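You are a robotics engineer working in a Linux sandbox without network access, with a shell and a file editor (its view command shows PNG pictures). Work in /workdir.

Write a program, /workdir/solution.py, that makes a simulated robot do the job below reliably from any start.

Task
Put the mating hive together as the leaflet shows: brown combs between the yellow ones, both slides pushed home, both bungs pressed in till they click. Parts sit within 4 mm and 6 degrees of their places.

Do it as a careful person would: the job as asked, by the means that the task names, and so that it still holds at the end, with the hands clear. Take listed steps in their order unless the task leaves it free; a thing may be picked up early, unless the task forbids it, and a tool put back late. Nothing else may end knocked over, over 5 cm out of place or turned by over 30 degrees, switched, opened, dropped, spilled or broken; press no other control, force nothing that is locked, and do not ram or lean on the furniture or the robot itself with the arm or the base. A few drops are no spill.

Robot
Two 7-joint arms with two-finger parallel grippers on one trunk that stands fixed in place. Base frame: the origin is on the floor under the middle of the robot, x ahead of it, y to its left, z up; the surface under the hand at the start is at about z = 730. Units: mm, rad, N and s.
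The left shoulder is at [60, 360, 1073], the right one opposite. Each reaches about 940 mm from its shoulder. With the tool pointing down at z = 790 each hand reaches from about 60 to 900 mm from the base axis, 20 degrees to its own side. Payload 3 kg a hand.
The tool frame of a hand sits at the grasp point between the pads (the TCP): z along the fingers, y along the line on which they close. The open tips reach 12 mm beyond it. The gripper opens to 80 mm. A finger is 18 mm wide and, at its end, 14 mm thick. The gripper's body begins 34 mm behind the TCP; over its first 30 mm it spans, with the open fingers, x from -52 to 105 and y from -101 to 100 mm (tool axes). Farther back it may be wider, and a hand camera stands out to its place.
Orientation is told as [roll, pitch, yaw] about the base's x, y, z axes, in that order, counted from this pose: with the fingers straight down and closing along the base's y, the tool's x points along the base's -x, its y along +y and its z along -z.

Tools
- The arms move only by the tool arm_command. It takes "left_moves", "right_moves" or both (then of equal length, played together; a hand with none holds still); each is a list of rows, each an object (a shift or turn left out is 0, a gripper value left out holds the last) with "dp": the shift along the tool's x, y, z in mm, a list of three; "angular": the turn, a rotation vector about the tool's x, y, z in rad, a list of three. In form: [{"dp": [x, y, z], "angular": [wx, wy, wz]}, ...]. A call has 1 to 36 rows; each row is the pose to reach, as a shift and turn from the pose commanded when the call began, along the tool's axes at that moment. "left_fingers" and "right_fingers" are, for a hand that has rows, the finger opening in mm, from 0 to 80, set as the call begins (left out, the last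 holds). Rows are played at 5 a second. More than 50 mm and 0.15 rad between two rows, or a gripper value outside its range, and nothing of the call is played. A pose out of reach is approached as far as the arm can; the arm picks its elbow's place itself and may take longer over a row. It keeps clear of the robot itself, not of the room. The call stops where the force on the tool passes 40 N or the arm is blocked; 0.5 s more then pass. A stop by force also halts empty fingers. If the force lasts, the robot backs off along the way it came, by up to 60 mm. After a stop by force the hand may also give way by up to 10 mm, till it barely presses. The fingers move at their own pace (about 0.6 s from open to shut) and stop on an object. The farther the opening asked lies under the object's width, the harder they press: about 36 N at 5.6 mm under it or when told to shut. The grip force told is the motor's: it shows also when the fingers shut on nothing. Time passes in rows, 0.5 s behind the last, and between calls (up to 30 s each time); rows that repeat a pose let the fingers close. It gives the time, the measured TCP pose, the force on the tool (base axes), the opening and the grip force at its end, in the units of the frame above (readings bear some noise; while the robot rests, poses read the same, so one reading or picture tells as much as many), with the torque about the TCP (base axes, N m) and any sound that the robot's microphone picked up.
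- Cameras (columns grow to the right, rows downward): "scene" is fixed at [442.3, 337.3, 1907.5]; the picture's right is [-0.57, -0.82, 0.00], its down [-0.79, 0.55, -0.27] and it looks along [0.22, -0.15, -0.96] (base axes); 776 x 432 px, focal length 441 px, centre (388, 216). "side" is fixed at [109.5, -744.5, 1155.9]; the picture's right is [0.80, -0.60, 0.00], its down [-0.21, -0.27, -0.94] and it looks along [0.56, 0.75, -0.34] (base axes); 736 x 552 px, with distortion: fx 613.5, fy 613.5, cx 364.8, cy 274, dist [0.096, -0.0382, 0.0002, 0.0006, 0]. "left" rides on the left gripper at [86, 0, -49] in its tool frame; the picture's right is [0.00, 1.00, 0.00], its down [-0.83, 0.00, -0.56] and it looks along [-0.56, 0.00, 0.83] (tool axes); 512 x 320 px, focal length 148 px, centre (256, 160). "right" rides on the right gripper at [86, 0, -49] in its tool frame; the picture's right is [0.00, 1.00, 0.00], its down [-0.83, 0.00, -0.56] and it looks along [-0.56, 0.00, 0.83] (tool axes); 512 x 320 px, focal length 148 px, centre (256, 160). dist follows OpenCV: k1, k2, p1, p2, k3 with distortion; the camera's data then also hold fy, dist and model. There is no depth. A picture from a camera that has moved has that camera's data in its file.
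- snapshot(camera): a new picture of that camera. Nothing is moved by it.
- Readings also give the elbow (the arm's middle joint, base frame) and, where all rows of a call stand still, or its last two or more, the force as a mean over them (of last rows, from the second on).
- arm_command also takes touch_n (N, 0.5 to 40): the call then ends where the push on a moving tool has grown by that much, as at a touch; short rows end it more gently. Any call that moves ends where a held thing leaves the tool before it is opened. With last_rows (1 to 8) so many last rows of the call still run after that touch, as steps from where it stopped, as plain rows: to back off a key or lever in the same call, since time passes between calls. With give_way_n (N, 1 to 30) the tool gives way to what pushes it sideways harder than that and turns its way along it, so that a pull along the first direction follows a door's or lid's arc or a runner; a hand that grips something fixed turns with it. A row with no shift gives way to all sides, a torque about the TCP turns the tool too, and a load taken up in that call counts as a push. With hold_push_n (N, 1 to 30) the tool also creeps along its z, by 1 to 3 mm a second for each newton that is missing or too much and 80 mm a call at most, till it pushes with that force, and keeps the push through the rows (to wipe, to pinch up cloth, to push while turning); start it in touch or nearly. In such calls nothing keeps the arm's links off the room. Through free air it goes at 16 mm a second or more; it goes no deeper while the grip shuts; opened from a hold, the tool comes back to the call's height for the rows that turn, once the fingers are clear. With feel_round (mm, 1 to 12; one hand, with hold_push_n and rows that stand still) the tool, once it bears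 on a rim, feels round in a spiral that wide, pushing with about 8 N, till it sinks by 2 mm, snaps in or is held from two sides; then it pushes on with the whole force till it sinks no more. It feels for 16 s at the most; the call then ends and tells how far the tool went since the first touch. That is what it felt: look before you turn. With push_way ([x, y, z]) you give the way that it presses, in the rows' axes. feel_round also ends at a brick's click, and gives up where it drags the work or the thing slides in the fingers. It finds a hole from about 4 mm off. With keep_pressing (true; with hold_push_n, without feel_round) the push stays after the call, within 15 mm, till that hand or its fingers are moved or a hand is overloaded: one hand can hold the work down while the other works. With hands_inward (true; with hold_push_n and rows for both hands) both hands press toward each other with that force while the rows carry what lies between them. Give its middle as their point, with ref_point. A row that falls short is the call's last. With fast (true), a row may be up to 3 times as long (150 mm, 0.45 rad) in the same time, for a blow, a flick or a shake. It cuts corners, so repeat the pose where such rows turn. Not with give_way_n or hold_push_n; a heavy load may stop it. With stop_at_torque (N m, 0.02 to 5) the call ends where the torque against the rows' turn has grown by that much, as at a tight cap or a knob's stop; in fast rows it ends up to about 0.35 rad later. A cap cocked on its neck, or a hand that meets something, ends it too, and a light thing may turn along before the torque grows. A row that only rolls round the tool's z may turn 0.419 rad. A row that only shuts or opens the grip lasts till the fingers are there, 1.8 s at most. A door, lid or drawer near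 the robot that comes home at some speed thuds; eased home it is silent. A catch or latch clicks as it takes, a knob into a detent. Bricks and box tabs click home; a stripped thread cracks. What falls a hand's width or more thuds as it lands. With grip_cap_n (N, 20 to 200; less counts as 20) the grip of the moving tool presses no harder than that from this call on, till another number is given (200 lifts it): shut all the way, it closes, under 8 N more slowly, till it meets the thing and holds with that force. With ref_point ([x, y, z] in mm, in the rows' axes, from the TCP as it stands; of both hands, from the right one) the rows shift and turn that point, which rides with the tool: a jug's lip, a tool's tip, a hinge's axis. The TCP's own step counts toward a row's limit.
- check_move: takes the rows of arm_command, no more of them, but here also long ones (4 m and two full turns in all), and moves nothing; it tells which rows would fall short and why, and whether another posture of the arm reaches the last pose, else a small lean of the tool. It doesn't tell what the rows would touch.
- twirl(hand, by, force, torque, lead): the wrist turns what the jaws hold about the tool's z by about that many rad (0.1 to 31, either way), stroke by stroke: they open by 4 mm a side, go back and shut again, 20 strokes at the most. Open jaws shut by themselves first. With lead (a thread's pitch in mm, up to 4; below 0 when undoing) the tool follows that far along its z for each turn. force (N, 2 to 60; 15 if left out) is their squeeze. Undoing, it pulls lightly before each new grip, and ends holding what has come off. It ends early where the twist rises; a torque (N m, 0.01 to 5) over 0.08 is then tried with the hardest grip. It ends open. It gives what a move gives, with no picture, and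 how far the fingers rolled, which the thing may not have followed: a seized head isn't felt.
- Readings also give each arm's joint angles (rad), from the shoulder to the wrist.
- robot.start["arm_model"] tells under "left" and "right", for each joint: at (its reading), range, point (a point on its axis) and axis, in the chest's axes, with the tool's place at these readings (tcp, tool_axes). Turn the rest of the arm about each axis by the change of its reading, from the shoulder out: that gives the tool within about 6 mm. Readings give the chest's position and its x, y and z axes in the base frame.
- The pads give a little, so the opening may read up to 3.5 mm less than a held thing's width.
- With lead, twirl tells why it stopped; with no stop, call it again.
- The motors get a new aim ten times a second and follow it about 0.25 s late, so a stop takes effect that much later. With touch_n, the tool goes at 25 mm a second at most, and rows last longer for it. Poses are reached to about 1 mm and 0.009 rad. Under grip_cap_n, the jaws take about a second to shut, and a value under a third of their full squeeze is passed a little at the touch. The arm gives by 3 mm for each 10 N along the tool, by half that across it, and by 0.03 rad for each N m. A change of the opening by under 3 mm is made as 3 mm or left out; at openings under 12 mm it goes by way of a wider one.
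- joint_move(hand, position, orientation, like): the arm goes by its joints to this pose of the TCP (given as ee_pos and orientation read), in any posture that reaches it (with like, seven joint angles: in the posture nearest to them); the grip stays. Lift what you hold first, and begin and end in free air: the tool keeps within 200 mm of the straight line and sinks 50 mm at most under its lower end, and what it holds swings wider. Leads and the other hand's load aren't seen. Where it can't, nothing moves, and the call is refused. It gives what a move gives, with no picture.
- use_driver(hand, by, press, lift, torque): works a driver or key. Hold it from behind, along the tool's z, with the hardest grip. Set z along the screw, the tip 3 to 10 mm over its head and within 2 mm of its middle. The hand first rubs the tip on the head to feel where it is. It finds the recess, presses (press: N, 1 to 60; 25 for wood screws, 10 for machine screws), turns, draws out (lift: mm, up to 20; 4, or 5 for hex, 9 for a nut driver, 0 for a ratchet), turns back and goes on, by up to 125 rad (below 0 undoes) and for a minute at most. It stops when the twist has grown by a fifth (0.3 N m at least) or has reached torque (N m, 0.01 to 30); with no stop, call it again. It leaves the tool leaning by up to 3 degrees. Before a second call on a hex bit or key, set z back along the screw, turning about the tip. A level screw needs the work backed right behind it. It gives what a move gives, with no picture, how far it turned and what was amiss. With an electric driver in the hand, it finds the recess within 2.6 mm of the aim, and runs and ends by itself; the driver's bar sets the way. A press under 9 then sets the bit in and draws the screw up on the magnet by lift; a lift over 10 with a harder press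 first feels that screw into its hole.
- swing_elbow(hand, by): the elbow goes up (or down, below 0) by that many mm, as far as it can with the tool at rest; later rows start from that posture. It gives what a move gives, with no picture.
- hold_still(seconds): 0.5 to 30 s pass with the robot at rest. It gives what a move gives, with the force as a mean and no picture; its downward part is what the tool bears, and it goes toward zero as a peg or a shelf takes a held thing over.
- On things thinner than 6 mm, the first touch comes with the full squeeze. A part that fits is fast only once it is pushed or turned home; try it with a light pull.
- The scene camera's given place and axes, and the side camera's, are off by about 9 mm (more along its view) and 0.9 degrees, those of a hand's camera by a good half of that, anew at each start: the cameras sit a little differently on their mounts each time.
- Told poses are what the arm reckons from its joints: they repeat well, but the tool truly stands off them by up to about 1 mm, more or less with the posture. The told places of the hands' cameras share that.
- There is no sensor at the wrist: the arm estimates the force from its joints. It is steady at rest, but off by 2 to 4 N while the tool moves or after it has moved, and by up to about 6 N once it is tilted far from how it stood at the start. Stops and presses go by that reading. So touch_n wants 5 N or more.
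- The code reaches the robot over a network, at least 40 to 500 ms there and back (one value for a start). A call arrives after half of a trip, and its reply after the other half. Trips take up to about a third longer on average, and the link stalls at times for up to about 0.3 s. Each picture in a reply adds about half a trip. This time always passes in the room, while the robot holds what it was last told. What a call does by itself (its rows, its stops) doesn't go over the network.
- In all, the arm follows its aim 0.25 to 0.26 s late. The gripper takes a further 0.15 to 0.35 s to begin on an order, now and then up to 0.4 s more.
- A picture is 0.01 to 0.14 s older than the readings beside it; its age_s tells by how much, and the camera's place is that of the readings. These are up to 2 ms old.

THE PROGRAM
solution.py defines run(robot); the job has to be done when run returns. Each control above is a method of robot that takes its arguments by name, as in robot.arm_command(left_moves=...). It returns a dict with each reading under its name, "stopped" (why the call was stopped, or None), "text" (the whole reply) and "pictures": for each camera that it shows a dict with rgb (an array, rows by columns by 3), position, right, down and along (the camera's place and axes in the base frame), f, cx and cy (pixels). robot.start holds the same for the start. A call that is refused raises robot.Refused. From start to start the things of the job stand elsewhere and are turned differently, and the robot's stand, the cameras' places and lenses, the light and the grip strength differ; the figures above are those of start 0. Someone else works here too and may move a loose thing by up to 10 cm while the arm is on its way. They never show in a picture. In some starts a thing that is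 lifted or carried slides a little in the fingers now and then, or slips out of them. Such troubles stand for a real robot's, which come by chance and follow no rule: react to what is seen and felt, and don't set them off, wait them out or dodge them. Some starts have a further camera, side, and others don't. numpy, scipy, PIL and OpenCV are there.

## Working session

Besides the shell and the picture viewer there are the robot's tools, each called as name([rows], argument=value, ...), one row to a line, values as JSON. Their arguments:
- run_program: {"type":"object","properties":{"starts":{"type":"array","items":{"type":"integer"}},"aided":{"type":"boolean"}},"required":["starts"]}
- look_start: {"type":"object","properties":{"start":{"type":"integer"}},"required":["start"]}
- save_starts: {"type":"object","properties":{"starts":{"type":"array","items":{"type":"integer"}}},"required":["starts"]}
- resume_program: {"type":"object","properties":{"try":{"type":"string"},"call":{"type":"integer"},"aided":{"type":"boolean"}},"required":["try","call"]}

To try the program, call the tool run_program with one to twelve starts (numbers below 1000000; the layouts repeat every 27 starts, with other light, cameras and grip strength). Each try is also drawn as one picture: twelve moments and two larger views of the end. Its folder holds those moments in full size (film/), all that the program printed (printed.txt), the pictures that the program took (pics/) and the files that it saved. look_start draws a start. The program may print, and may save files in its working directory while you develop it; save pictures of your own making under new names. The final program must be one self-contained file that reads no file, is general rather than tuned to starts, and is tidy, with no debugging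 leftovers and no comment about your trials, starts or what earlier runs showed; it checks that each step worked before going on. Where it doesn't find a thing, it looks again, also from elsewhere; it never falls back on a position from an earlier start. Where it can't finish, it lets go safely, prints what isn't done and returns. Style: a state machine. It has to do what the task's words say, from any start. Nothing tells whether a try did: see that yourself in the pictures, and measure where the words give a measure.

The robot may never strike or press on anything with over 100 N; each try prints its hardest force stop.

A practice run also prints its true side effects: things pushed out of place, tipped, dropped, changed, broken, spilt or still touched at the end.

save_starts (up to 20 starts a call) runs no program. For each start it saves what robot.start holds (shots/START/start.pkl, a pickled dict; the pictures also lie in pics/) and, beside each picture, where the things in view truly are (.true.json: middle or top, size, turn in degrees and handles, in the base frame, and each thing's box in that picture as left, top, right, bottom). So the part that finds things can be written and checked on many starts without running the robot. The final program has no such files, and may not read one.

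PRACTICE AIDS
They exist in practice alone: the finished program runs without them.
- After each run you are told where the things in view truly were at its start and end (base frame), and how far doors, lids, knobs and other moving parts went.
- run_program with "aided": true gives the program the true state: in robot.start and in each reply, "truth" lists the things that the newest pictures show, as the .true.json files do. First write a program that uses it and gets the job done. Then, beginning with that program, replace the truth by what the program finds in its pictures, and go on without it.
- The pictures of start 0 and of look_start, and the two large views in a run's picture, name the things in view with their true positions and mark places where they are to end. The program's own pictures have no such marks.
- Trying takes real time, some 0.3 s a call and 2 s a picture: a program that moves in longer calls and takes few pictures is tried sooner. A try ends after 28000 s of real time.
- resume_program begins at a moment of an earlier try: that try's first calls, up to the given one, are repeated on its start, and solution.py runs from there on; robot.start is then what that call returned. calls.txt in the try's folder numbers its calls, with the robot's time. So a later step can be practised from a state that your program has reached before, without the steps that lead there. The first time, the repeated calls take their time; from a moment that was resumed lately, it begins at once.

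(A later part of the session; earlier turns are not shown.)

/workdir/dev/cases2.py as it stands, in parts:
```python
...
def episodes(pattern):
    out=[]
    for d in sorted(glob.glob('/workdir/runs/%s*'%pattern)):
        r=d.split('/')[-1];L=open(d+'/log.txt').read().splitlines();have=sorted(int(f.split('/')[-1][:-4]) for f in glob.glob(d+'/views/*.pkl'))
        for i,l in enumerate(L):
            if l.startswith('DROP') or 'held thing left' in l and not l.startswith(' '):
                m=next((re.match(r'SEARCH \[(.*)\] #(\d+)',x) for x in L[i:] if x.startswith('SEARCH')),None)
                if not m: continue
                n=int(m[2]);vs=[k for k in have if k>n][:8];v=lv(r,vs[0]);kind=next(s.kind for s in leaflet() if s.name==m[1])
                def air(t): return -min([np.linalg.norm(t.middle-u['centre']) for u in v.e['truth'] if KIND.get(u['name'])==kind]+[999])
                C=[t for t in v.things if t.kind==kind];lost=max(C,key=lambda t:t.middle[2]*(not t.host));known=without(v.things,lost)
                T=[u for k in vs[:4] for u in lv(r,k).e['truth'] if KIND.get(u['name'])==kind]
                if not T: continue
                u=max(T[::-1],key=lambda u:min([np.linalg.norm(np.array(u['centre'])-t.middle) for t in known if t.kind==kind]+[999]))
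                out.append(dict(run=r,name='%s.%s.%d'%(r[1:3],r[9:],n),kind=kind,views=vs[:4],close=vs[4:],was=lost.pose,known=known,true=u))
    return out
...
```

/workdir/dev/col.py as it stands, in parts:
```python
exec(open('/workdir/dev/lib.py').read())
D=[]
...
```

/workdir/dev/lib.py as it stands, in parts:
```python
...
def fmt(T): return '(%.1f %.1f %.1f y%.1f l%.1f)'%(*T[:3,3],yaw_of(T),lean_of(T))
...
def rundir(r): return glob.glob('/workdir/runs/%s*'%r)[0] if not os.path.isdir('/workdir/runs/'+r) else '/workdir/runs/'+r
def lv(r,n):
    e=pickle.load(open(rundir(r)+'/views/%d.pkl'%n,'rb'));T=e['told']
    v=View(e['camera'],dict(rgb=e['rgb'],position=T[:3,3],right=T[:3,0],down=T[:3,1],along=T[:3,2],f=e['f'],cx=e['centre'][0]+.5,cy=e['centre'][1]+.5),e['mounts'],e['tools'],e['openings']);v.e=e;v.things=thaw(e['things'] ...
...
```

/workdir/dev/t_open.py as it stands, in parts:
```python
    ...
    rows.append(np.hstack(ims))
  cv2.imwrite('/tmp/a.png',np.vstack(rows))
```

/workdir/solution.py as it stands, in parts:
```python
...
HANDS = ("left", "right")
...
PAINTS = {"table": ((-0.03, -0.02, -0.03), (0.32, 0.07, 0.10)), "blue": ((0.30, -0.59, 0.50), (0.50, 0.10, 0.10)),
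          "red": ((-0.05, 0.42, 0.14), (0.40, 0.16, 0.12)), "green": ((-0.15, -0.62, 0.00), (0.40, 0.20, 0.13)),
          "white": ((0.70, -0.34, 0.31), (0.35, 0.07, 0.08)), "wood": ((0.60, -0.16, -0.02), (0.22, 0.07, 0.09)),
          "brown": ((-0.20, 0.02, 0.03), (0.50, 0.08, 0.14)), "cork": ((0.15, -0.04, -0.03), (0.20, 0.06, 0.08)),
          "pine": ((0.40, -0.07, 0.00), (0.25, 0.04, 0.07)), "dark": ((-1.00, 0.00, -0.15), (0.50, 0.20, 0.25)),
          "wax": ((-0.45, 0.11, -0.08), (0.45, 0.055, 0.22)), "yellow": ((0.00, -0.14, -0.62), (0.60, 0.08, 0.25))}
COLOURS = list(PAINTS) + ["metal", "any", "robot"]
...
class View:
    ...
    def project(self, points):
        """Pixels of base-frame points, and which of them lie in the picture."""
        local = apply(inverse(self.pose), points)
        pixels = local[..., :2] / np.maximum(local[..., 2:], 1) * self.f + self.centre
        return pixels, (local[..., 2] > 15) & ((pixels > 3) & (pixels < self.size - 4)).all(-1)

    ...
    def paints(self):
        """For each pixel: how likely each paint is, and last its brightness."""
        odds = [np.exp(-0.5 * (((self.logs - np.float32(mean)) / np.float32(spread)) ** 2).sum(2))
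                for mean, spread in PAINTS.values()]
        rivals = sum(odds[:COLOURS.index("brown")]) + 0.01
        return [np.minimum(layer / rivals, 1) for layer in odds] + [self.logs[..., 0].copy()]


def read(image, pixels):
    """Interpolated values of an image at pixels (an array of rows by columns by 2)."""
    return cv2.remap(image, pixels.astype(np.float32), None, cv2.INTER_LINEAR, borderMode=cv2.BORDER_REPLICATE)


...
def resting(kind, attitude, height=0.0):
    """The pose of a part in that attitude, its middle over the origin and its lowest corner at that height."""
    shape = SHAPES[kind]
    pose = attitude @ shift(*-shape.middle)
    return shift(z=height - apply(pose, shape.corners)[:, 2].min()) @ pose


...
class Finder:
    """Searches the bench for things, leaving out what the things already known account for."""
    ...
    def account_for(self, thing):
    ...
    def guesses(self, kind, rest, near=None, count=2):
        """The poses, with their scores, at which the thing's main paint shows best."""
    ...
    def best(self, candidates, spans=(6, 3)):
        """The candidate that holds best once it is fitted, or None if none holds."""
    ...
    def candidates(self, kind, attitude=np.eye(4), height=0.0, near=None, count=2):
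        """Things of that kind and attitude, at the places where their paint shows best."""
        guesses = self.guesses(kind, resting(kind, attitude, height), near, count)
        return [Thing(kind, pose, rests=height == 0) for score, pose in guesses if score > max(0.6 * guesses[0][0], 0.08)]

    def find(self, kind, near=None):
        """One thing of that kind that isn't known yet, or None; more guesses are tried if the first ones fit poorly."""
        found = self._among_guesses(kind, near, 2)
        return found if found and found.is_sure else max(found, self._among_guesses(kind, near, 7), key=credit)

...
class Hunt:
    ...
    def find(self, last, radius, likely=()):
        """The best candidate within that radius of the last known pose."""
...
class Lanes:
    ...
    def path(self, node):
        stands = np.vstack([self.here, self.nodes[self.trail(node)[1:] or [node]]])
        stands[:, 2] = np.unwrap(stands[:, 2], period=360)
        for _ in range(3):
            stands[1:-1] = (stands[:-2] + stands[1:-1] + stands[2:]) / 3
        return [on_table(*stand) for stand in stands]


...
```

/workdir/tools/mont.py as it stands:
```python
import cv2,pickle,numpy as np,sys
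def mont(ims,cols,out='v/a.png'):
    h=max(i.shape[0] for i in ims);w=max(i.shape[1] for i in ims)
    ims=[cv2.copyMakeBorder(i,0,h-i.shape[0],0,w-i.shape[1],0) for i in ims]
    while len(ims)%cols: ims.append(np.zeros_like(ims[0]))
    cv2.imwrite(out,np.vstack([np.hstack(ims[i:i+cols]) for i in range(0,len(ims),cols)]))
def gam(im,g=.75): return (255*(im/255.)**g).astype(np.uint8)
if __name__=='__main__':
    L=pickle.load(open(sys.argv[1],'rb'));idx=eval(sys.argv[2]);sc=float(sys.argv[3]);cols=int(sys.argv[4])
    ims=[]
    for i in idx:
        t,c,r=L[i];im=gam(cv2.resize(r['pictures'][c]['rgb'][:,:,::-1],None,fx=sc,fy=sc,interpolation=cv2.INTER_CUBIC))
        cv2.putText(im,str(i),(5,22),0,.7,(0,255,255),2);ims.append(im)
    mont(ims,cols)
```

```bash
cd /workdir && cat src/d_find.py
```

```text
# ------------------------------------------------------------------- finding

CELL = 4.0
MAP_X, MAP_Y = np.arange(440, 1240, CELL), np.arange(-800, 800, CELL)
TELLING = [COLOURS.index(name) for name in ("blue", "red", "green", "white", "wood", "brown")]
# The paints by which each kind is found, the main one first.
LOOKS = {"body": ("blue",), "roof": ("red", "blue", "wood"), "gate": ("red",), "grid": ("green",), "floor": ("white", "wood"),
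         "feeder": ("white",), "leaflet": ("white",), "crown": ("wood",), "foundation": ("wood", "yellow"),
         "comb": ("brown", "wax"), "bung": ("cork",)}
HALF_TURN = turn("z", 180)
GATE_RESTS = (90.0, -69.0)
REVERSIBLE = ("body", "roof", "crown", "feeder", "grid", *FRAMES)  # Their main paint looks the same after half a turn.


def resting(kind, attitude, height=0.0):
    """The pose of a part in that attitude, its middle over the origin and its lowest corner at that height."""
    shape = SHAPES[kind]
    pose = attitude @ shift(*-shape.middle)
    return shift(z=height - apply(pose, shape.corners)[:, 2].min()) @ pose


def laid_flat(thing, pose):
    """The pose of a thing at that pose once its most level face lies on the bench."""
    normal = pose[:3, :3] @ np.where(abs(pose[2, :3]) == abs(pose[2, :3]).max(), np.sign(pose[2, :3]), 0)
    level = twist(np.r_[0, 0, 0, unit(np.cross(normal, UP)) * np.arccos(min(normal[2], 1))]) @ pose
    return on_table(*apply(pose, thing.shape.middle)[:2], 0) @ resting(thing.kind, frame([0, 0, 0], level[:3, :3]))


def about(point, rotation):
    return shift(*point) @ rotation @ shift(*-np.asarray(point, float))


def loose(thing):
    """The prior for a thing that may have shifted on what it stands on."""
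    if thing.rests:
        return stiffness(thing.pose, (10, 10, 0.05), (0.03, 0.03, 5))
    if thing.host:
        return stiffness(thing.pose, (2, 2, 1), 1.5)
    return stiffness(thing.pose, (8, 8, 4), 8)


def paint_match(thing, views, things):
    """The share of a thing's visible faces that show their paint, each paint counting alike."""
    shape, tally = thing.shape, np.zeros((len(COLOURS), 2))
    for view in views:
        pose, eye = view.place(thing), view.pose[:3, 3]
        points, normals = apply(pose, shape.skin), shape.skin_normals @ pose[:3, :3].T
        pixels, inside = view.project(points)
        inside &= (normals * unit(eye - points)).sum(1) > 0.25
        inside &= np.isin(shape.skin_colours, TELLING) & (
            (shape.skin_colours != COLOURS.index("wood")) | (normals[:, 2] > 0.5))
        index = np.flatnonzero(inside)
        index = index[view.cast(things, pixels[index])[0] > np.linalg.norm(points[index] - eye, axis=1) - 1]
        for colour in np.unique(shape.skin_colours[index]):
            mine = pixels[index[shape.skin_colours[index] == colour]]
            tally[colour] += read(view.paints[colour], mine[None]).sum(), len(mine)
    weight = np.minimum(tally[:, 1], 10)
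    return float((weight @ (tally[:, 0] / np.maximum(tally[:, 1], 1)) + 0.5) / (weight.sum() + 1))


def credit(thing):
    """How well the pictures bear a fitted thing out."""
    return (thing.match + thing.weakest) * thing.paint ** 0.3 * thing.seen ** 0.12 * (1 + 0.08 * thing.rests) if thing else 0


def nearest_views(views, thing, count):
    """The views that show the thing from nearest."""
    def remoteness(view):
        middle = apply(view.place(thing), thing.shape.middle)
        return np.linalg.norm(view.pose[:3, 3] - middle) / view.f + 10 * (not view.project(middle)[1])

    return sorted(views, key=remoteness)[:count]


class Finder:
    """Searches the bench for things, leaving out what the things already known account for."""

    def __init__(self, views, known=()):
        self.views, self.known, self.layers = views, [], {}
        self.open = [view.masks[0].copy() for view in views]
        for thing in known:
            self.account_for(thing)

    def account_for(self, thing):
        self.known.append(thing)
        self.layers = {}
        for view, mask in zip(self.views, self.open):
            for corners in thing.shape.solids:
                points = apply(view.place(thing), corners)
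                if apply(inverse(view.pose), points)[:, 2].min() > 5:
                    outline = cv2.convexHull(np.clip(view.project(points)[0], -9999, 9999).round().astype(np.int32))
                    cv2.fillConvexPoly(mask, outline, 0)
                    cv2.polylines(mask, [outline], True, 0, 3)

    def _sample(self, channel, height, cell=CELL, fill=1):
        """One channel of every view on a level plane, with gaps up to fill px closed, and how much each view counts."""
        axes = [np.arange(axis[0], axis[-1] + CELL, cell) for axis in (MAP_X, MAP_Y)]
        grid = np.stack(np.meshgrid(*axes, [TABLE + height], indexing="ij"), -1)[:, :, 0]
        for view, mask in zip(self.views, self.open):
            pixels, inside = view.project(grid)
            way = view.pose[:3, 3] - grid
            steepness = way[..., 2] ** 2 / np.einsum("ijk,ijk->ij", way, way)
            image = cv2.morphologyEx(view.paints[channel], cv2.MORPH_CLOSE, np.ones((fill, fill)))
            yield read(image, pixels), read(mask, pixels) * inside * steepness ** 2

    def _layer(self, colour, height, fill):
        step = 8 if fill == 1 else 16
        key = colour, step * round(height / step), CELL, fill
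        if key not in self.layers:
            samples = list(self._sample(*key))
            layer = sum(value * weight for value, weight in samples) / (sum(weight for _, weight in samples) + 0.02)
            self.layers[key] = np.pad(layer.astype(np.float32), 70)
        return self.layers[key]

    @staticmethod
    def _template(shape, rest, colour):
        """Points that should show the paint (weight over zero), and points round them that shouldn't."""
        def topmost(points):
            ways = unit(points - [0, 0, 1e4])
            reach, face = shape.cast(apply(inverse(rest), [0, 0, 1e4]), ways @ rest[:3, :3])
            return 1e4 + reach * ways[:, 2], np.where(np.isfinite(reach), shape.colours[shape.owner[face]], -1)

        points = apply(rest, shape.skin)
        on_top = (shape.skin_normals @ rest[2, :3] > 0.3) & (topmost(points)[0] < points[:, 2] + 1)
        groups = [points[on_top & (shape.skin_colours == colour)]]
        if COLOURS[colour] != "wood":
            groups.append(points[shape.skin_colours == colour])
        template = []
        for inner in groups:
            outer = np.vstack([inner + step for step in ((11, 0, 0), (-11, 0, 0), (0, 11, 0), (0, -11, 0))])
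            outer = outer[(topmost(outer)[1] != colour) | (topmost(outer)[0] < outer[:, 2] - 50)]
            for group, sign in ((inner, 1), (outer, -0.8)):
                group = group[np.random.default_rng(0).permutation(len(group))[:60]]
                template += [(*point, sign / len(group) / len(groups)) for point in group]
        return np.array(template)

    def guesses(self, kind, rest, near=None, count=2):
        """The poses, with their scores, at which the thing's main paint shows best."""
        colour = COLOURS.index(LOOKS[kind][0])
        template = self._template(SHAPES[kind], rest, colour)
        layers = [self._layer(colour, z, 21 if kind == "leaflet" else 1) for z in template[:, 2]]
        radius = np.hypot(template[:, 0], template[:, 1]).max()
        yaws = np.linspace(-180, 180, 4 * int(np.clip(radius / 6, 6, 24)), endpoint=False)
        period = 180 if kind in REVERSIBLE else 360
        yaws = yaws[yaws < period - 180.1]
        scores = np.zeros((len(yaws), len(MAP_X), len(MAP_Y)), np.float32)
        for score, yaw in zip(scores, yaws):
            cells = np.round(apply(turn("z", yaw), template[:, :3])[:, :2] / CELL).astype(int) + 70
            for (i, j), layer, weight in zip(cells, layers, template[:, 3].astype(np.float32)):
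                score += weight * layer[i:i + len(MAP_X), j:j + len(MAP_Y)]
        if near is not None:
            scores[:, np.hypot(MAP_X[:, None] - near[0], MAP_Y - near[1]) > near[2]] = -1
        found = []
        for _ in range(count):
            k, i, j = np.unravel_index(scores.argmax(), scores.shape)
            found.append((float(scores[k, i, j]), on_table(MAP_X[i], MAP_Y[j], yaws[k]) @ rest))
            scores[(yaws - yaws[k] + 40) % period < 80, max(i - 6, 0):i + 7, max(j - 6, 0):j + 7] = -1
        return found

    def discs(self, height, count=6):
        """Where a bung's head at that height shows best: a disc that is brighter than its rim all round."""
        total, weights = 0, 0
        ways = [(np.cos(a), np.sin(a)) for a in np.arange(12) * np.pi / 6]
        corks = self._sample(COLOURS.index("cork"), height, 2.0)
        for (bright, weight), (cork, _) in zip(self._sample(len(PAINTS), height, 2.0), corks):
            bright = cv2.GaussianBlur(bright, (0, 0), 0.8)
            rim = sum(np.tanh((np.roll(bright, (round(6.5 * c), round(6.5 * s)), (0, 1))
                               - np.roll(bright, (round(10.5 * c), round(10.5 * s)), (0, 1))) / 0.08) for c, s in ways)
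            weight = cv2.erode(weight, np.ones((17, 17)))
            total, weights = total + weight * rim / 12 * np.minimum(3 * cv2.blur(cork, (9, 9)), 1), weights + weight
        score = total / (weights + 0.3)
        found = []
        for _ in range(count):
            i, j = np.unravel_index(score.argmax(), score.shape)
            found.append((float(score[i, j]), on_table(MAP_X[0] + 2 * i, MAP_Y[0] + 2 * j, 0)))
            score[max(i - 12, 0):i + 13, max(j - 12, 0):j + 13] = -1
        return found

    def best(self, candidates, spans=(6, 3)):
        """The candidate that holds best once it is fitted, or None if none holds."""
        for thing in candidates:
            views = nearest_views(self.views, thing, 5)
            fit({thing: loose(thing)}, views, self.known + [thing], spans)
            thing.paint = paint_match(thing, views, self.known + [thing])
        return max((thing for thing in candidates if thing.match > 0.3 and thing.paint + thing.weakest > 0.65),
                   default=None, key=credit)

    def candidates(self, kind, attitude=np.eye(4), height=0.0, near=None, count=2):
        """Things of that kind and attitude, at the places where their paint shows best."""
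        guesses = self.guesses(kind, resting(kind, attitude, height), near, count)
        return [Thing(kind, pose, rests=height == 0) for score, pose in guesses if score > max(0.6 * guesses[0][0], 0.08)]

    def find(self, kind, near=None):
        """One thing of that kind that isn't known yet, or None; more guesses are tried if the first ones fit poorly."""
        found = self._among_guesses(kind, near, 2)
        return found if found and found.is_sure else max(found, self._among_guesses(kind, near, 7), key=credit)

    def _among_guesses(self, kind, near, count):
        if kind == "bung":
            spots = [pose for score, pose in self.discs(22.7, count + 4) if score > 0.5]
            return self.best([Thing(kind, pose, rests=True) for pose in spots
                              if near is None or np.hypot(*(pose[:2, 3] - near[:2])) < near[2]][:count + 1], spans=(3, 2))
        if kind in ("rack", "block"):
            guest, slots = ("foundation", RACK_SLOTS) if kind == "rack" else ("grid", BLOCK_SLOTS)
            guests = self.candidates(guest, height=slots[0][2, 3], near=near, count=count)
            return self.best([Thing(kind, guest.pose @ inverse(slot), rests=True) for guest in guests for slot in slots],
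                             spans=(8, 5, 3))
        if kind == "gate":
            found = [thing for angle in GATE_RESTS for thing in self.candidates(kind, turn("y", angle), 0, near, 1 + count // 2)]
            found += [thing for angle in (-45, 45) for thing in self.candidates(kind, turn("y", angle), 0.5, near, 1)]
            found = [Thing(kind, about(thing.middle, turn("z", angle)) @ thing.pose, thing.rests)
                     for thing in found for angle in (0, 90, 180, 270)]
            return self.best(found + self.slotted(kind), spans=(5, 3, 2))
        if kind == "grid":
            return self.best(self.slotted(kind))
        found = self.candidates(kind, near=near, count=count + 8 * (kind == "leaflet"))
        if kind == "body":
            found += [Thing(kind, thing.pose @ HALF_TURN, rests=True) for thing in found]
        return self.best(found, spans=(12, 6, 3) if kind == "leaflet" else (12, 6, 3, 2) if count > 2 else (6, 4, 2))

    def slotted(self, kind):
        """Candidates for a thin part that stands in the slotted block."""
        return [Thing(kind, block.pose @ slot @ flip, host=block) for block in self.known if block.kind == "block"
                for slot in BLOCK_SLOTS for flip in (np.eye(4), HALF_TURN)[:1 + (kind == "gate")]]

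    def edge(self):
        """The x of the bench's near edge: the line at its height on which most views see a change of colour."""
        x, changes = np.arange(380.0, 640.0), []
        points = np.stack(np.meshgrid(x, np.arange(-400, 401, 8), [TABLE], indexing="ij"), -1)[:, :, 0]
        for view, mask in zip(self.views, self.open):
            pixels, inside = view.project(points)
            logs, free = read(view.logs, pixels) * [1, 2.5, 1.5], inside * read(mask, pixels)
            change, weight = np.minimum(np.linalg.norm(logs[4:] - logs[:-4], axis=-1), 0.4), free[4:] * free[:-4]
            changes.append((change * weight).sum(1) / (weight.sum(1) + 10))
        return x[2 + np.median(changes, axis=0).argmax()]


def paleness(one, views, things):
    """How much less red than the bench a frame's top bar is; where little of it shows, what its kind should have."""
    points, values = apply(one.pose, [(x, y, 92) for x in (-3, 0, 3) for y in range(-40, 41, 10)]), []
    for view in nearest_views(views, one, 4):
        pixels, inside = view.project(points)
        inside &= view.cast(things, pixels)[0] > np.linalg.norm(points - view.pose[:3, 3], axis=1) - 3
        values += read(view.logs, pixels[None])[0, inside, 1].tolist()
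    return -np.median(values + [PAINTS["brown" if one.kind == "comb" else "wood"][0][1]] * 5)


def tell_apart(frames, views, things):
    """Deals out the kinds of these frames anew: the palest are the yellow ones."""
    kinds = sorted(one.kind for one in frames)
    for one, kind in zip(sorted(frames, key=lambda one: paleness(one, views, things)), kinds):
        one.kind, one.shape = kind, SHAPES[kind]


def identify(views):
    """All the things that these views of the whole bench show; they also calibrate the hand cameras."""
    large = ("roof", "body", "floor", "crown")
    for kinds in (large, large + ("rack", "block", "leaflet", "grid", "gate", "feeder", "bung", "bung")):
        finder, frames = Finder(views), []
        for thing in filter(None, map(finder.find, kinds)):
            finder.account_for(thing)
            if thing.kind == "rack":
                frames = [Thing(FRAMES[k % 2], thing.pose @ slot, host=thing) for k, slot in enumerate(RACK_SLOTS)]
                for one in frames:
                    finder.account_for(one)
        standing = [thing for thing in finder.known if thing.kind in large + ("feeder", "rack", "block")]
        spans = (6, 4, 2) if kinds is large else (5, 3, 2)
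        fit({thing: loose(thing) for thing in standing}, views, finder.known, spans, HANDS, pads=kinds is not large)
    for one, slot in zip(frames, RACK_SLOTS):
        one.pose = one.host.pose @ slot
    tell_apart(frames, views, finder.known)
    return finder.known
```

View /workdir/runs/064_start353/film.png

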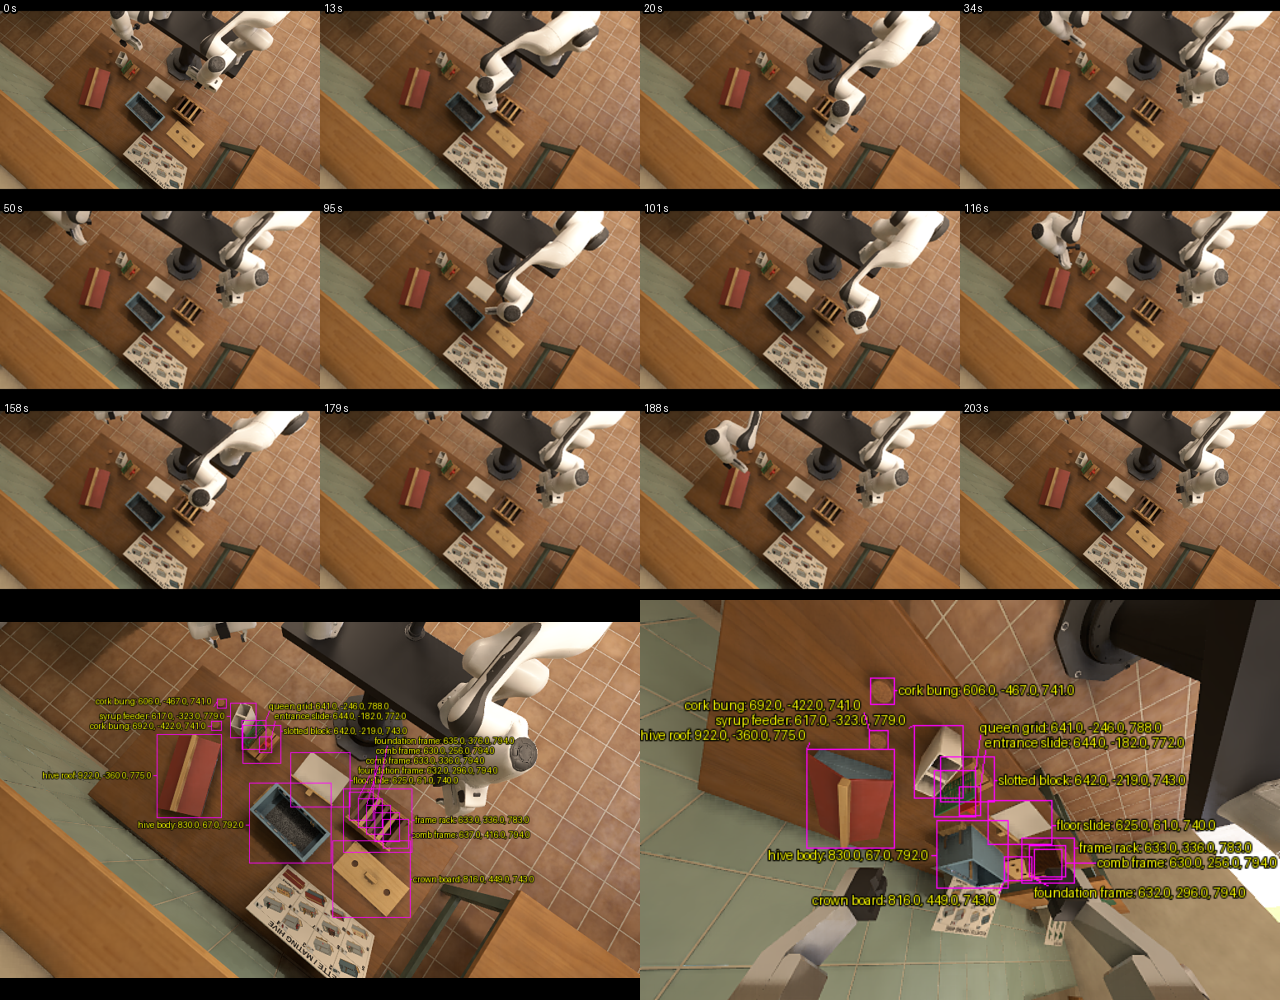

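View /workdir/runs/064_start342/film.png

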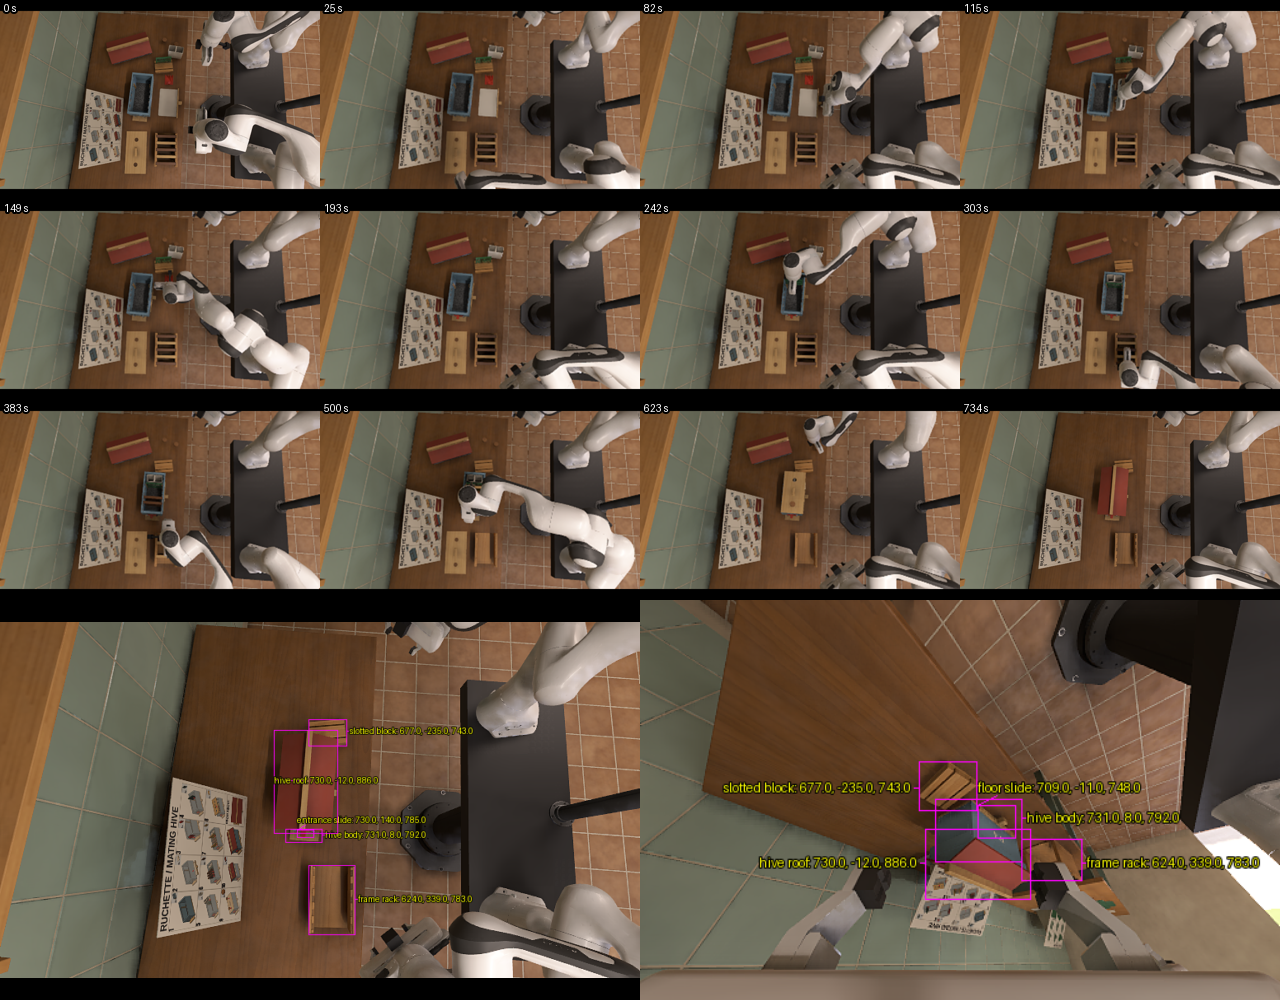

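```bash
cd /workdir && cat mk2; ls dev/*.py >/dev/null; ls runs | tail -30 | tr '\n' ' '; ls runs/063_start330 | tr '\n' ' '; ls runs/063_start330/views | wc -l; sed -n 1,94p src/c_fit.py
```

```text
#!/bin/bash
# ./mk2 "dict(resume=('runs/016_start0',80),stop='feeder')"
cd /workdir; (cat src/[a-y]*.py; echo; echo "CFG=${1:-dict()}"; cat dev/dbg2.py) > solution.py; python -m py_compile solution.py
060_start326 060_start327 060_start328 060_start329 061_start325 062_start328 063_start330 063_start331 063_start332 063_start333 063_start334 063_start335 063_start336 063_start337 063_start338 063_start339 063_start340 063_start341 064_start342 064_start343 064_start344 064_start345 064_start346 064_start347 064_start348 064_start349 064_start350 064_start351 064_start352 064_start353 calls.txt film.png log.txt printed.txt solution.py state views 178

# -------------------------------------------------------------------- seeing

class View:
    """One picture, its camera, and where the hands were when it was taken."""

    def __init__(self, camera, picture, mounts, tools, openings):
        self.camera, self.mounts, self.tools, self.openings = camera, mounts, tools, openings
        self.rgb = cv2.GaussianBlur(np.asarray(picture["rgb"], np.float32), (0, 0), 0.5)
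        self.told = frame(picture["position"], np.array([picture[k] for k in ("right", "down", "along")]).T)
        self.f, self.centre = picture["f"], np.array([picture["cx"], picture["cy"]]) - 0.5
        self.size = np.array(self.rgb.shape[1::-1])

    @property
    def pose(self):
        return self.told @ self.mounts[self.camera]

    def project(self, points):
        """Pixels of base-frame points, and which of them lie in the picture."""
        local = apply(inverse(self.pose), points)
        pixels = local[..., :2] / np.maximum(local[..., 2:], 1) * self.f + self.centre
        return pixels, (local[..., 2] > 15) & ((pixels > 3) & (pixels < self.size - 4)).all(-1)

    def rays(self, pixels):
        return unit(np.c_[(pixels - self.centre) / self.f, np.ones(len(pixels))] @ self.pose[:3, :3].T)

    def place(self, thing):
        return self.tools[thing.hand] @ thing.pose if thing.hand else thing.pose

    def cast(self, things, pixels):
        """Range, colour and surface normal that the models predict at these pixels."""
        origin, ways = self.pose[:3, 3], self.rays(pixels)
        reach = (TABLE - origin[2]) / np.minimum(ways[:, 2], -1e-6)
        ground = origin + ways * reach[:, None]
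        bench = (abs(ground[:, 0] - 900) < 360) & (abs(ground[:, 1]) < 560)
        colour, normal = np.where(bench, COLOURS.index("table"), COLOURS.index("any")), np.tile(UP, (len(ways), 1))
        reach += 10
        bodies = [(thing.shape, self.place(thing)) for thing in things]
        for hand in HANDS:
            bodies += hand_bodies(self.tools[hand], self.openings[hand], hand != self.camera)
        for shape, pose in bodies:
            t, face = shape.cast(apply(inverse(pose), origin), ways @ pose[:3, :3])
            hit = t < reach
            reach[hit], colour[hit] = t[hit], shape.colours[shape.owner[face[hit]]]
            normal[hit] = shape.planes[face[hit], :3] @ pose[:3, :3].T
        return reach, colour, normal

    @cached_property
    def masks(self):
        """For each pixel: whether no hand hides it, and whether the bench lies behind it."""
        coarse = np.stack(np.meshgrid(*(np.arange(1.5, n, 4) for n in self.size)), -1)
        colour = self.cast([], coarse.reshape(-1, 2))[1].reshape(coarse.shape[:2])
        free = cv2.erode((colour != ROBOT).astype(np.float32), np.ones((3, 3)))
        return [cv2.resize(mask, tuple(self.size), interpolation=cv2.INTER_NEAREST) for mask in (free, free * (colour == 0))]

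    @cached_property
    def logs(self):
        """Each pixel's colour against the bench's, in the terms of the paints."""
        logs = np.log(self.rgb + 6) @ TO_PAINT.astype(np.float32)
        bench = cv2.blur(logs, (2, 2))[2::4, 2::4][self.masks[1][2::4, 2::4] > 0]
        typical = np.array([4.2, 0.46, -0.47])
        for width in (0.15, 0.08, 0.05, 0.05):
            weight = np.exp(-0.5 * (((bench - typical) / [6 * width, width, 1.5 * width]) ** 2).sum(1))
            typical = (weight @ bench + typical) / (weight.sum() + 1)
        return logs - typical.astype(np.float32)

    @cached_property
    def paints(self):
        """For each pixel: how likely each paint is, and last its brightness."""
        odds = [np.exp(-0.5 * (((self.logs - np.float32(mean)) / np.float32(spread)) ** 2).sum(2))
                for mean, spread in PAINTS.values()]
        rivals = sum(odds[:COLOURS.index("brown")]) + 0.01
        return [np.minimum(layer / rivals, 1) for layer in odds] + [self.logs[..., 0].copy()]


def read(image, pixels):
    """Interpolated values of an image at pixels (an array of rows by columns by 2)."""
    return cv2.remap(image, pixels.astype(np.float32), None, cv2.INTER_LINEAR, borderMode=cv2.BORDER_REPLICATE)


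def hue_weighted(contrast):
    """Shade changes brightness but hardly the hue, so the hue counts for more."""
    grey = contrast.mean(-1, keepdims=True)
    return grey + 2.5 * (contrast - grey)


class Edges:
    """The model edges of one thing that a view should show, and the picture's edges next to each."""

    def __init__(self, view, thing, things, span):
        self.view, self.thing = view, thing
        shape, pose, eye = thing.shape, view.place(thing), view.pose[:3, 3]
        points = apply(pose, shape.edge_points)
        pixels, inside = view.project(points)
```

```bash
cd /workdir && ./mk2 "dict(calls=75, sb=12, clock=3200)"; sed -n 1,200p dev/dbg2.py | cut -c1-220 | head -90
```

```text
# ---- development harness
import re,sys,pickle,time,json,os,traceback
KIND={'hive body':'body','floor slide':'floor','entrance slide':'gate','queen grid':'grid','syrup feeder':'feeder','foundation frame':'foundation','comb frame':'comb','crown board':'crown','hive roof':'roof','cork bung':
class D: n=0;log=[];truth=[];job=None;clock=0;base=0;last={}
def fmt(T): return '(%.1f %.1f %.1f y%.1f l%.1f)'%(*T[:3,3],yaw_of(T),lean_of(T))
def freeze(things): return [(t.kind,t.pose,t.rests,things.index(t.host) if t.host in things else None,t.hand) for t in things]
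def thaw(L):
    th=[Thing(k,p,r) for k,p,r,_,_ in L]
    for t,e in zip(th,L): t.host=None if e[3] is None else th[e[3]];t.hand=e[4]
    return th
class Spy:
    def __init__(s,robot): s.r=robot;s.start=robot.start;s.Refused=robot.Refused
    def __getattr__(s,name):
        def call(**k):
            if D.n>CFG.get('calls',1300) or D.clock>CFG.get("clock",2800) or time.process_time()>2000: raise SystemError('WATCHDOG')
            D.n+=1;r=getattr(s.r,name)(**k);D.clock=r.get('clock',D.clock)
            L=r.get('truth');L=L['things'] if isinstance(L,dict) else L
            if name=='snapshot' and L:
                if D.last.get('n')!=D.n-1:D.truth=[]
                D.truth+=[t for t in L if t not in D.truth];D.last['n']=D.n
            if name=='arm_command':
                h='left' if 'left_moves' in k else 'right'
                ex=[l[:170] for l in r['text'].splitlines() if not l.startswith(('stops so far','left_','right_','clock','chest','left j','right j')) and l.strip()];ex=[re.sub('the force on the tool changed by as much.*'
                o={a:b for a,b in k.items() if 'moves' not in a and a!='push_way'}
                print('     #%d %.0fs %s %dr %s %s F%s op%.1f'%(D.n,D.clock,h[0],len(k[h+'_moves']),o or '',r[h+'_ee_pos'],r[h+'_wrist_force'],r[h+'_opening']),ex or '','q%.1f,%.1f'%tuple(r[h+'_joint angles'][0:3:2]) if 
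            elif name!='snapshot':print('     #%d NOTE'%D.n,name,r[k['hand']+'_joint angles'],r['stopped'])
            return r
        return call
_snap=Arms.snapshot
def snapshot(self,camera):
    v=_snap(self,camera)
    e=dict(camera=camera,told=v.told,f=v.f,centre=v.centre,tools=v.tools,openings=v.openings,rgb=v.raw,mounts=dict(v.mounts),clock=D.clock,call=D.n,truth=list(D.truth),things=freeze(D.job.bench.things))
    os.makedirs('views',exist_ok=True);pickle.dump(e,open('views/%d.pkl'%D.n,'wb'));v.n=D.n
    return v
Arms.snapshot=snapshot
_vi=View.__init__
def vi(self,camera,picture,*a):
    _vi(self,camera,picture,*a);self.raw=picture['rgb']
View.__init__=vi
def versus(t,pose):
    m=apply(pose,t.shape.middle);c=[u for u in D.truth if KIND.get(u['name'])==t.kind]
    if not c:return ''
    u=min(c,key=lambda u:np.linalg.norm(m-u['centre']))
    return 'err%s yaw%d/%d tilt%d'%((m-u['centre']).round(1),yaw_of(pose),u['yaw'],u['tilt'])
def spy_measure(name):
    f=getattr(Bench,name)
    def measure(self,t,views,*a,**k):
        b=t.pose
        try: return f(self,t,views,*a,**k)
        finally:
            d=apply(t.pose,t.shape.middle)-apply(b,t.shape.middle)
            print('   see v%s %s%s m%.2f w%.2f n%d g%.1f d%s %.1fdeg %s'%([v.n for v in views][-2:],t.kind,'(held)'*bool(t.hand),t.match,t.weakest,t.seen,t.grain,d.round(1),apart(b,t.pose)[1],versus(t,views[0].place(t)))
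    setattr(Bench,name,measure)
spy_measure('measure');spy_measure('measure_held')
_ff=Bench.find_fallen
def find_fallen(self,t,views,*a):
    r=_ff(self,t,views,*a);print('   fallen v%s'%[v.n for v in views],t.kind,fmt(t.pose),'m%.2f w%.2f p%.2f'%(t.match,t.weakest,D.p),versus(t,t.pose),r);return r
Bench.find_fallen=find_fallen
_hf=Hunt.find
def hf(self,*a):
    r=_hf(self,*a);D.p=r.paint;return r
Hunt.find=hf
def wrap_state(st):
    f=getattr(Job,st.name.lower())
    def g(self):
        D.tr=getattr(D,'tr',0)+1
        if D.tr>900 or self.step.setbacks>CFG.get('sb',4): raise SystemError('WATCHDOG')
        print('%s [%s] #%d %.0fs cpu%.0f'%(st.name,self.step.name,D.n,D.clock,time.process_time()))
        if st is State.PLAN or st is State.CHOOSE:
            th=self.bench.things;os.makedirs('state',exist_ok=True)
            pickle.dump(dict(things=freeze(th),steps=[(th.index(s.thing) if s.thing in th else None,s.done) for s in self.steps],clicked=[s.clicked for s in self.steps],reviews=list(self.reviews),edge=Planner.edge,mounts
            if st is State.PLAN and CFG.get('stop')==self.step.name and self.next_step() is self.step:return State.END
        if st is State.RECOVER:
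            self.arms.snapshot('scene');D.truth=D.truth[:];print('   TRUE',[(KIND.get(u['name']),u['centre'],u['yaw'],u['tilt']) for u in D.truth if KIND.get(u['name'],'') in(self.step.kind,self.lost and self.lost.kind)]
        r=f(self)
        if st is State.PLAN and isinstance(self.move,Pull):
            m=self.move;print('   plan PULL',m.thing.kind,m.hand,fmt(m.thing.pose),m.point.round(),m.way.round(),'tilt %.0f'%(180-lean_of(m.press)))
        if st is State.PLAN and isinstance(self.move,Transfer):
            m=self.move;print('   plan',m.thing.kind,m.hand,fmt(m.thing.pose),'->',fmt(m.place.at()),'grip',m.grip.pose[:3,3].round(),'cant %d'%m.grip.cant if m.grip.cant else '','tilt %.0f'%(180-lean_of(m.place.at()@m.g
        if st is State.SEARCH and self.lost:print('   found',self.lost.kind,fmt(self.lost.pose),'m%.2f w%.2f'%(self.lost.match,self.lost.weakest),versus(self.lost,self.lost.pose))
        if st is State.SURVEY:
            for t in self.bench.things:print('   ',t.kind,fmt(t.pose),'m%.2f w%.2f p%.2f'%(t.match,t.weakest,t.paint),versus(t,t.pose))
        return r
    setattr(Job,st.name.lower(),g)
for _s in State:
    if _s is not State.END:wrap_state(_s)
_sd=Step.seated
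def seated(self,*a):
    r=_sd(self,*a);print('   miss %s out %.1f aside %.1f deg %.1f'%(self.kind,*self.misses()),r);return r
```

run_program(starts=[353])

```text
start 353: the program ran to its end; ended at 246 s after 76 calls; force stops 0; side effects: none; picture: runs/065_start353/film.png
truly, at the start (base frame, mm): hive body middle [830.0, 67.0, 792.0], turned 83.0 degrees; floor slide middle [625.0, 61.0, 740.0], turned 90.0 degrees; entrance slide middle [644.0, -182.0, 772.0], turned -93.0 degrees; queen grid middle [641.0, -246.0, 788.0], turned -93.0 degrees; syrup feeder middle [617.0, -323.0, 779.0], turned -75.0 degrees; foundation frame middle [632.0, 296.0, 794.0], turned -92.0 degrees; comb frame middle [637.0, 416.0, 794.0], turned -92.0 degrees; comb frame middle [633.0, 336.0, 794.0], turned -92.0 degrees; comb frame middle [630.0, 256.0, 794.0], turned -92.0 degrees; foundation frame middle [635.0, 376.0, 794.0], turned -92.0 degrees; crown board middle [816.0, 449.0, 743.0], turned 84.0 degrees; hive roof middle [922.0, -360.0, 775.0], turned -155.0 degrees; cork bung middle [606.0, -467.0, 741.0], turned 104.0 degrees; cork bung middle [692.0, -422.0, 741.0], turned 18.0 degrees; frame rack middle [633.0, 336.0, 783.0], turned -92.0 degrees; slotted block middle [642.0, -219.0, 743.0], turned -93.0 degrees
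truly, at the end (base frame, mm): hive body middle [830.0, 67.0, 792.0], turned 83.0 degrees; floor slide middle [625.0, 61.0, 740.0], turned 90.0 degrees; entrance slide middle [644.0, -182.0, 772.0], turned -93.0 degrees; queen grid middle [641.0, -246.0, 788.0], turned -93.0 degrees; syrup feeder middle [617.0, -323.0, 779.0], turned -75.0 degrees; foundation frame middle [632.0, 296.0, 794.0], turned -92.0 degrees; comb frame middle [637.0, 416.0, 794.0], turned -92.0 degrees; comb frame middle [633.0, 336.0, 794.0], turned -92.0 degrees; comb frame middle [630.0, 256.0, 794.0], turned -92.0 degrees; foundation frame middle [635.0, 376.0, 794.0], turned -92.0 degrees; crown board middle [816.0, 449.0, 743.0], turned 84.0 degrees; hive roof middle [922.0, -360.0, 775.0], turned -155.0 degrees; cork bung middle [606.0, -467.0, 741.0], turned 104.0 degrees; cork bung middle [692.0, -422.0, 741.0], turned 18.0 degrees; frame rack middle [633.0, 336.0, 783.0], turned -92.0 degrees; slotted block middle [642.0, -219.0, 743.0], turned -93.0 degrees
```

```bash
cd /workdir && cp clean_064.py solution.py; grep -v "^     #" runs/065_start353/log.txt | head -30; cat > /tmp/v4.py <<'E'
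exec(open('/workdir/dev/lib.py').read())
r='065_start353'
ns=sorted(int(os.path.basename(f)[:-4]) for f in glob.glob(rundir(r)+'/views/*.pkl'));print(ns)
m={c:np.eye(4) for c in HANDS+('scene',)}
V=[lv(r,n) for n in ns[:10]]
for v in V: v.mounts=m
F=Finder(V)
for k in ('roof','body'):
    t=F.find(k);F.account_for(t);print(k,fmt(t.pose),t.match,t.weakest)
print([(round(s,2),fmt(p)) for s,p in F.guesses('floor',resting('floor',np.eye(4)),None,7)])
C=F.candidates('floor',count=7)
b=F.best(C,(12,6,3,2))
for t in C: print(fmt(t.pose),'m%.2f w%.2f p%.2f'%(t.match,t.weakest,t.paint))
ims=[]
for v in V:
    px,ins=v.project(np.array([[610.,61,734]]))
    if ins[0]: print(v.n,v.camera,read(v.logs,px[None])[0,0].round(2),read(v.rgb,px[None])[0,0].round(),[ (c,round(float(read(p,px[None])[0,0]),2)) for c,p in zip(PAINTS,v.paints) if read(p,px[None])[0,0]>.05])
    ims.append(np.hstack([np.clip(v.rgb,0,255).astype('u1')[:,:,::-1],cv2.cvtColor((v.paints[COLOURS.index('white')]*255).astype('u1'),cv2.COLOR_GRAY2BGR)]))
cv2.imwrite('/tmp/a.png',np.vstack([np.hstack([ims[i],ims[i+5]]) for i in (0,1,2)]))
E
python /tmp/v4.py
```

```text
SURVEY [floor slide] #0 0s cpu1
    roof (922.6 -359.3 730.0 y-155.4 l0.0) m0.77 w0.75 p0.69 
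    body (831.9 85.1 730.0 y82.9 l0.0) m0.72 w0.67 p0.33 
    floor (1107.6 -784.6 730.0 y-0.2 l0.0) m0.34 w0.19 p0.46 
    crown (816.2 449.9 730.0 y-95.4 l0.0) m0.81 w0.71 p0.40 
    rack (632.8 336.3 730.0 y-92.4 l0.0) m0.66 w0.52 p0.50 
    comb (636.2 416.2 748.0 y-92.4 l0.0) m0.00 w0.00 p0.00 
    comb (634.5 376.2 748.0 y-92.4 l0.0) m0.00 w0.00 p0.00 
    comb (632.8 336.3 748.0 y-92.4 l0.0) m0.00 w0.00 p0.00 
    foundation (631.1 296.3 748.0 y-92.4 l0.0) m0.00 w0.00 p0.00 
    foundation (629.4 256.3 748.0 y-92.4 l0.0) m0.00 w0.00 p0.00 
    block (642.3 -219.1 730.0 y-92.7 l0.0) m0.76 w0.73 p0.50 
    grid (640.5 -244.1 735.5 y-93.3 l1.5) m0.73 w0.66 p0.81 
    gate (643.7 -192.3 735.5 y-93.0 l1.7) m0.74 w0.63 p0.66 
    feeder (616.9 -323.0 730.1 y-74.7 l0.0) m0.76 w0.72 p0.70 
    bung (692.2 -421.6 730.0 y-0.1 l0.0) m0.71 w0.54 p0.50 
    bung (605.7 -466.3 730.0 y0.0 l0.0) m0.64 w0.49 p0.50 
CHOOSE [floor slide] #68 202s cpu104
PLAN [floor slide] #68 202s cpu104
floor slide: no way to do it
RECOVER [floor slide] #68 202s cpu106
   TRUE []
CHOOSE [floor slide] #69 202s cpu106
PLAN [floor slide] #69 202s cpu106
floor slide: no way to do it
RECOVER [floor slide] #69 202s cpu108
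   TRUE []
SEARCH [floor slide] #70 202s cpu108
Traceback (most recent call last):
  File "solution.py", line 2778, in run
[4, 6, 8, 10, 12, 15, 17, 19, 21, 23, 26, 28, 30, 32, 34, 37, 39, 41, 43, 45, 48, 50, 52, 54, 56, 59, 61, 63, 65, 67, 69, 70, 72, 74, 76]
roof (921.3 -359.0 730.0 y-155.1 l0.0) 0.6312637129883788 0.5540704779311609
body (827.8 87.0 730.0 y83.3 l0.0) 0.5098938892089856 0.43122606342552255
[(0.47, '(1140.0 -675.6 730.0 y-180.0 l0.0)'), (0.46, '(940.0 -804.4 730.0 y0.0 l0.0)'), (0.46, '(1140.0 -804.4 730.0 y0.0 l0.0)'), (0.44, '(947.6 -679.7 730.0 y175.7 l0.0)'), (0.44, '(1240.4 -704.0 730.0 y90.0 l0.0)'), (0.43, '(980.0 -804.4 730.0 y0.0 l0.0)'), (0.42, '(987.6 -679.7 730.0 y175.7 l0.0)')]
(1130.6 -666.1 730.0 y176.9 l0.0) m0.24 w0.23 p0.40
(943.6 -790.6 730.0 y0.1 l0.0) m0.27 w0.19 p0.41
(1128.0 -790.3 730.0 y0.1 l0.0) m0.24 w0.18 p0.38
(942.7 -656.6 730.0 y-179.5 l0.0) m0.29 w0.20 p0.42
(1226.4 -749.8 730.0 y89.7 l0.0) m0.20 w0.10 p0.31
(979.7 -790.6 730.0 y0.1 l0.0) m0.25 w0.16 p0.45
(979.6 -656.2 730.0 y-179.8 l0.0) m0.27 w0.18 p0.46
4 left [ 0.87 -0.64  0.08] [135. 193. 211.] [('green', 0.75)]
6 left [ 0.95 -0.61  0.11] [130. 186. 204.] [('green', 0.61)]
10 left [ 1.2  -0.52  0.13] [131. 187. 205.] [('green', 0.14), ('white', 0.07)]
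15 right [ 0.88 -0.3   0.38] [182. 160. 136.] [('white', 0.97)]
17 right [ 0.95 -0.3   0.4 ] [191. 166. 142.] [('white', 0.96)]
21 right [ 0.93 -0.31  0.37] [187. 167. 139.] [('white', 0.97)]
```

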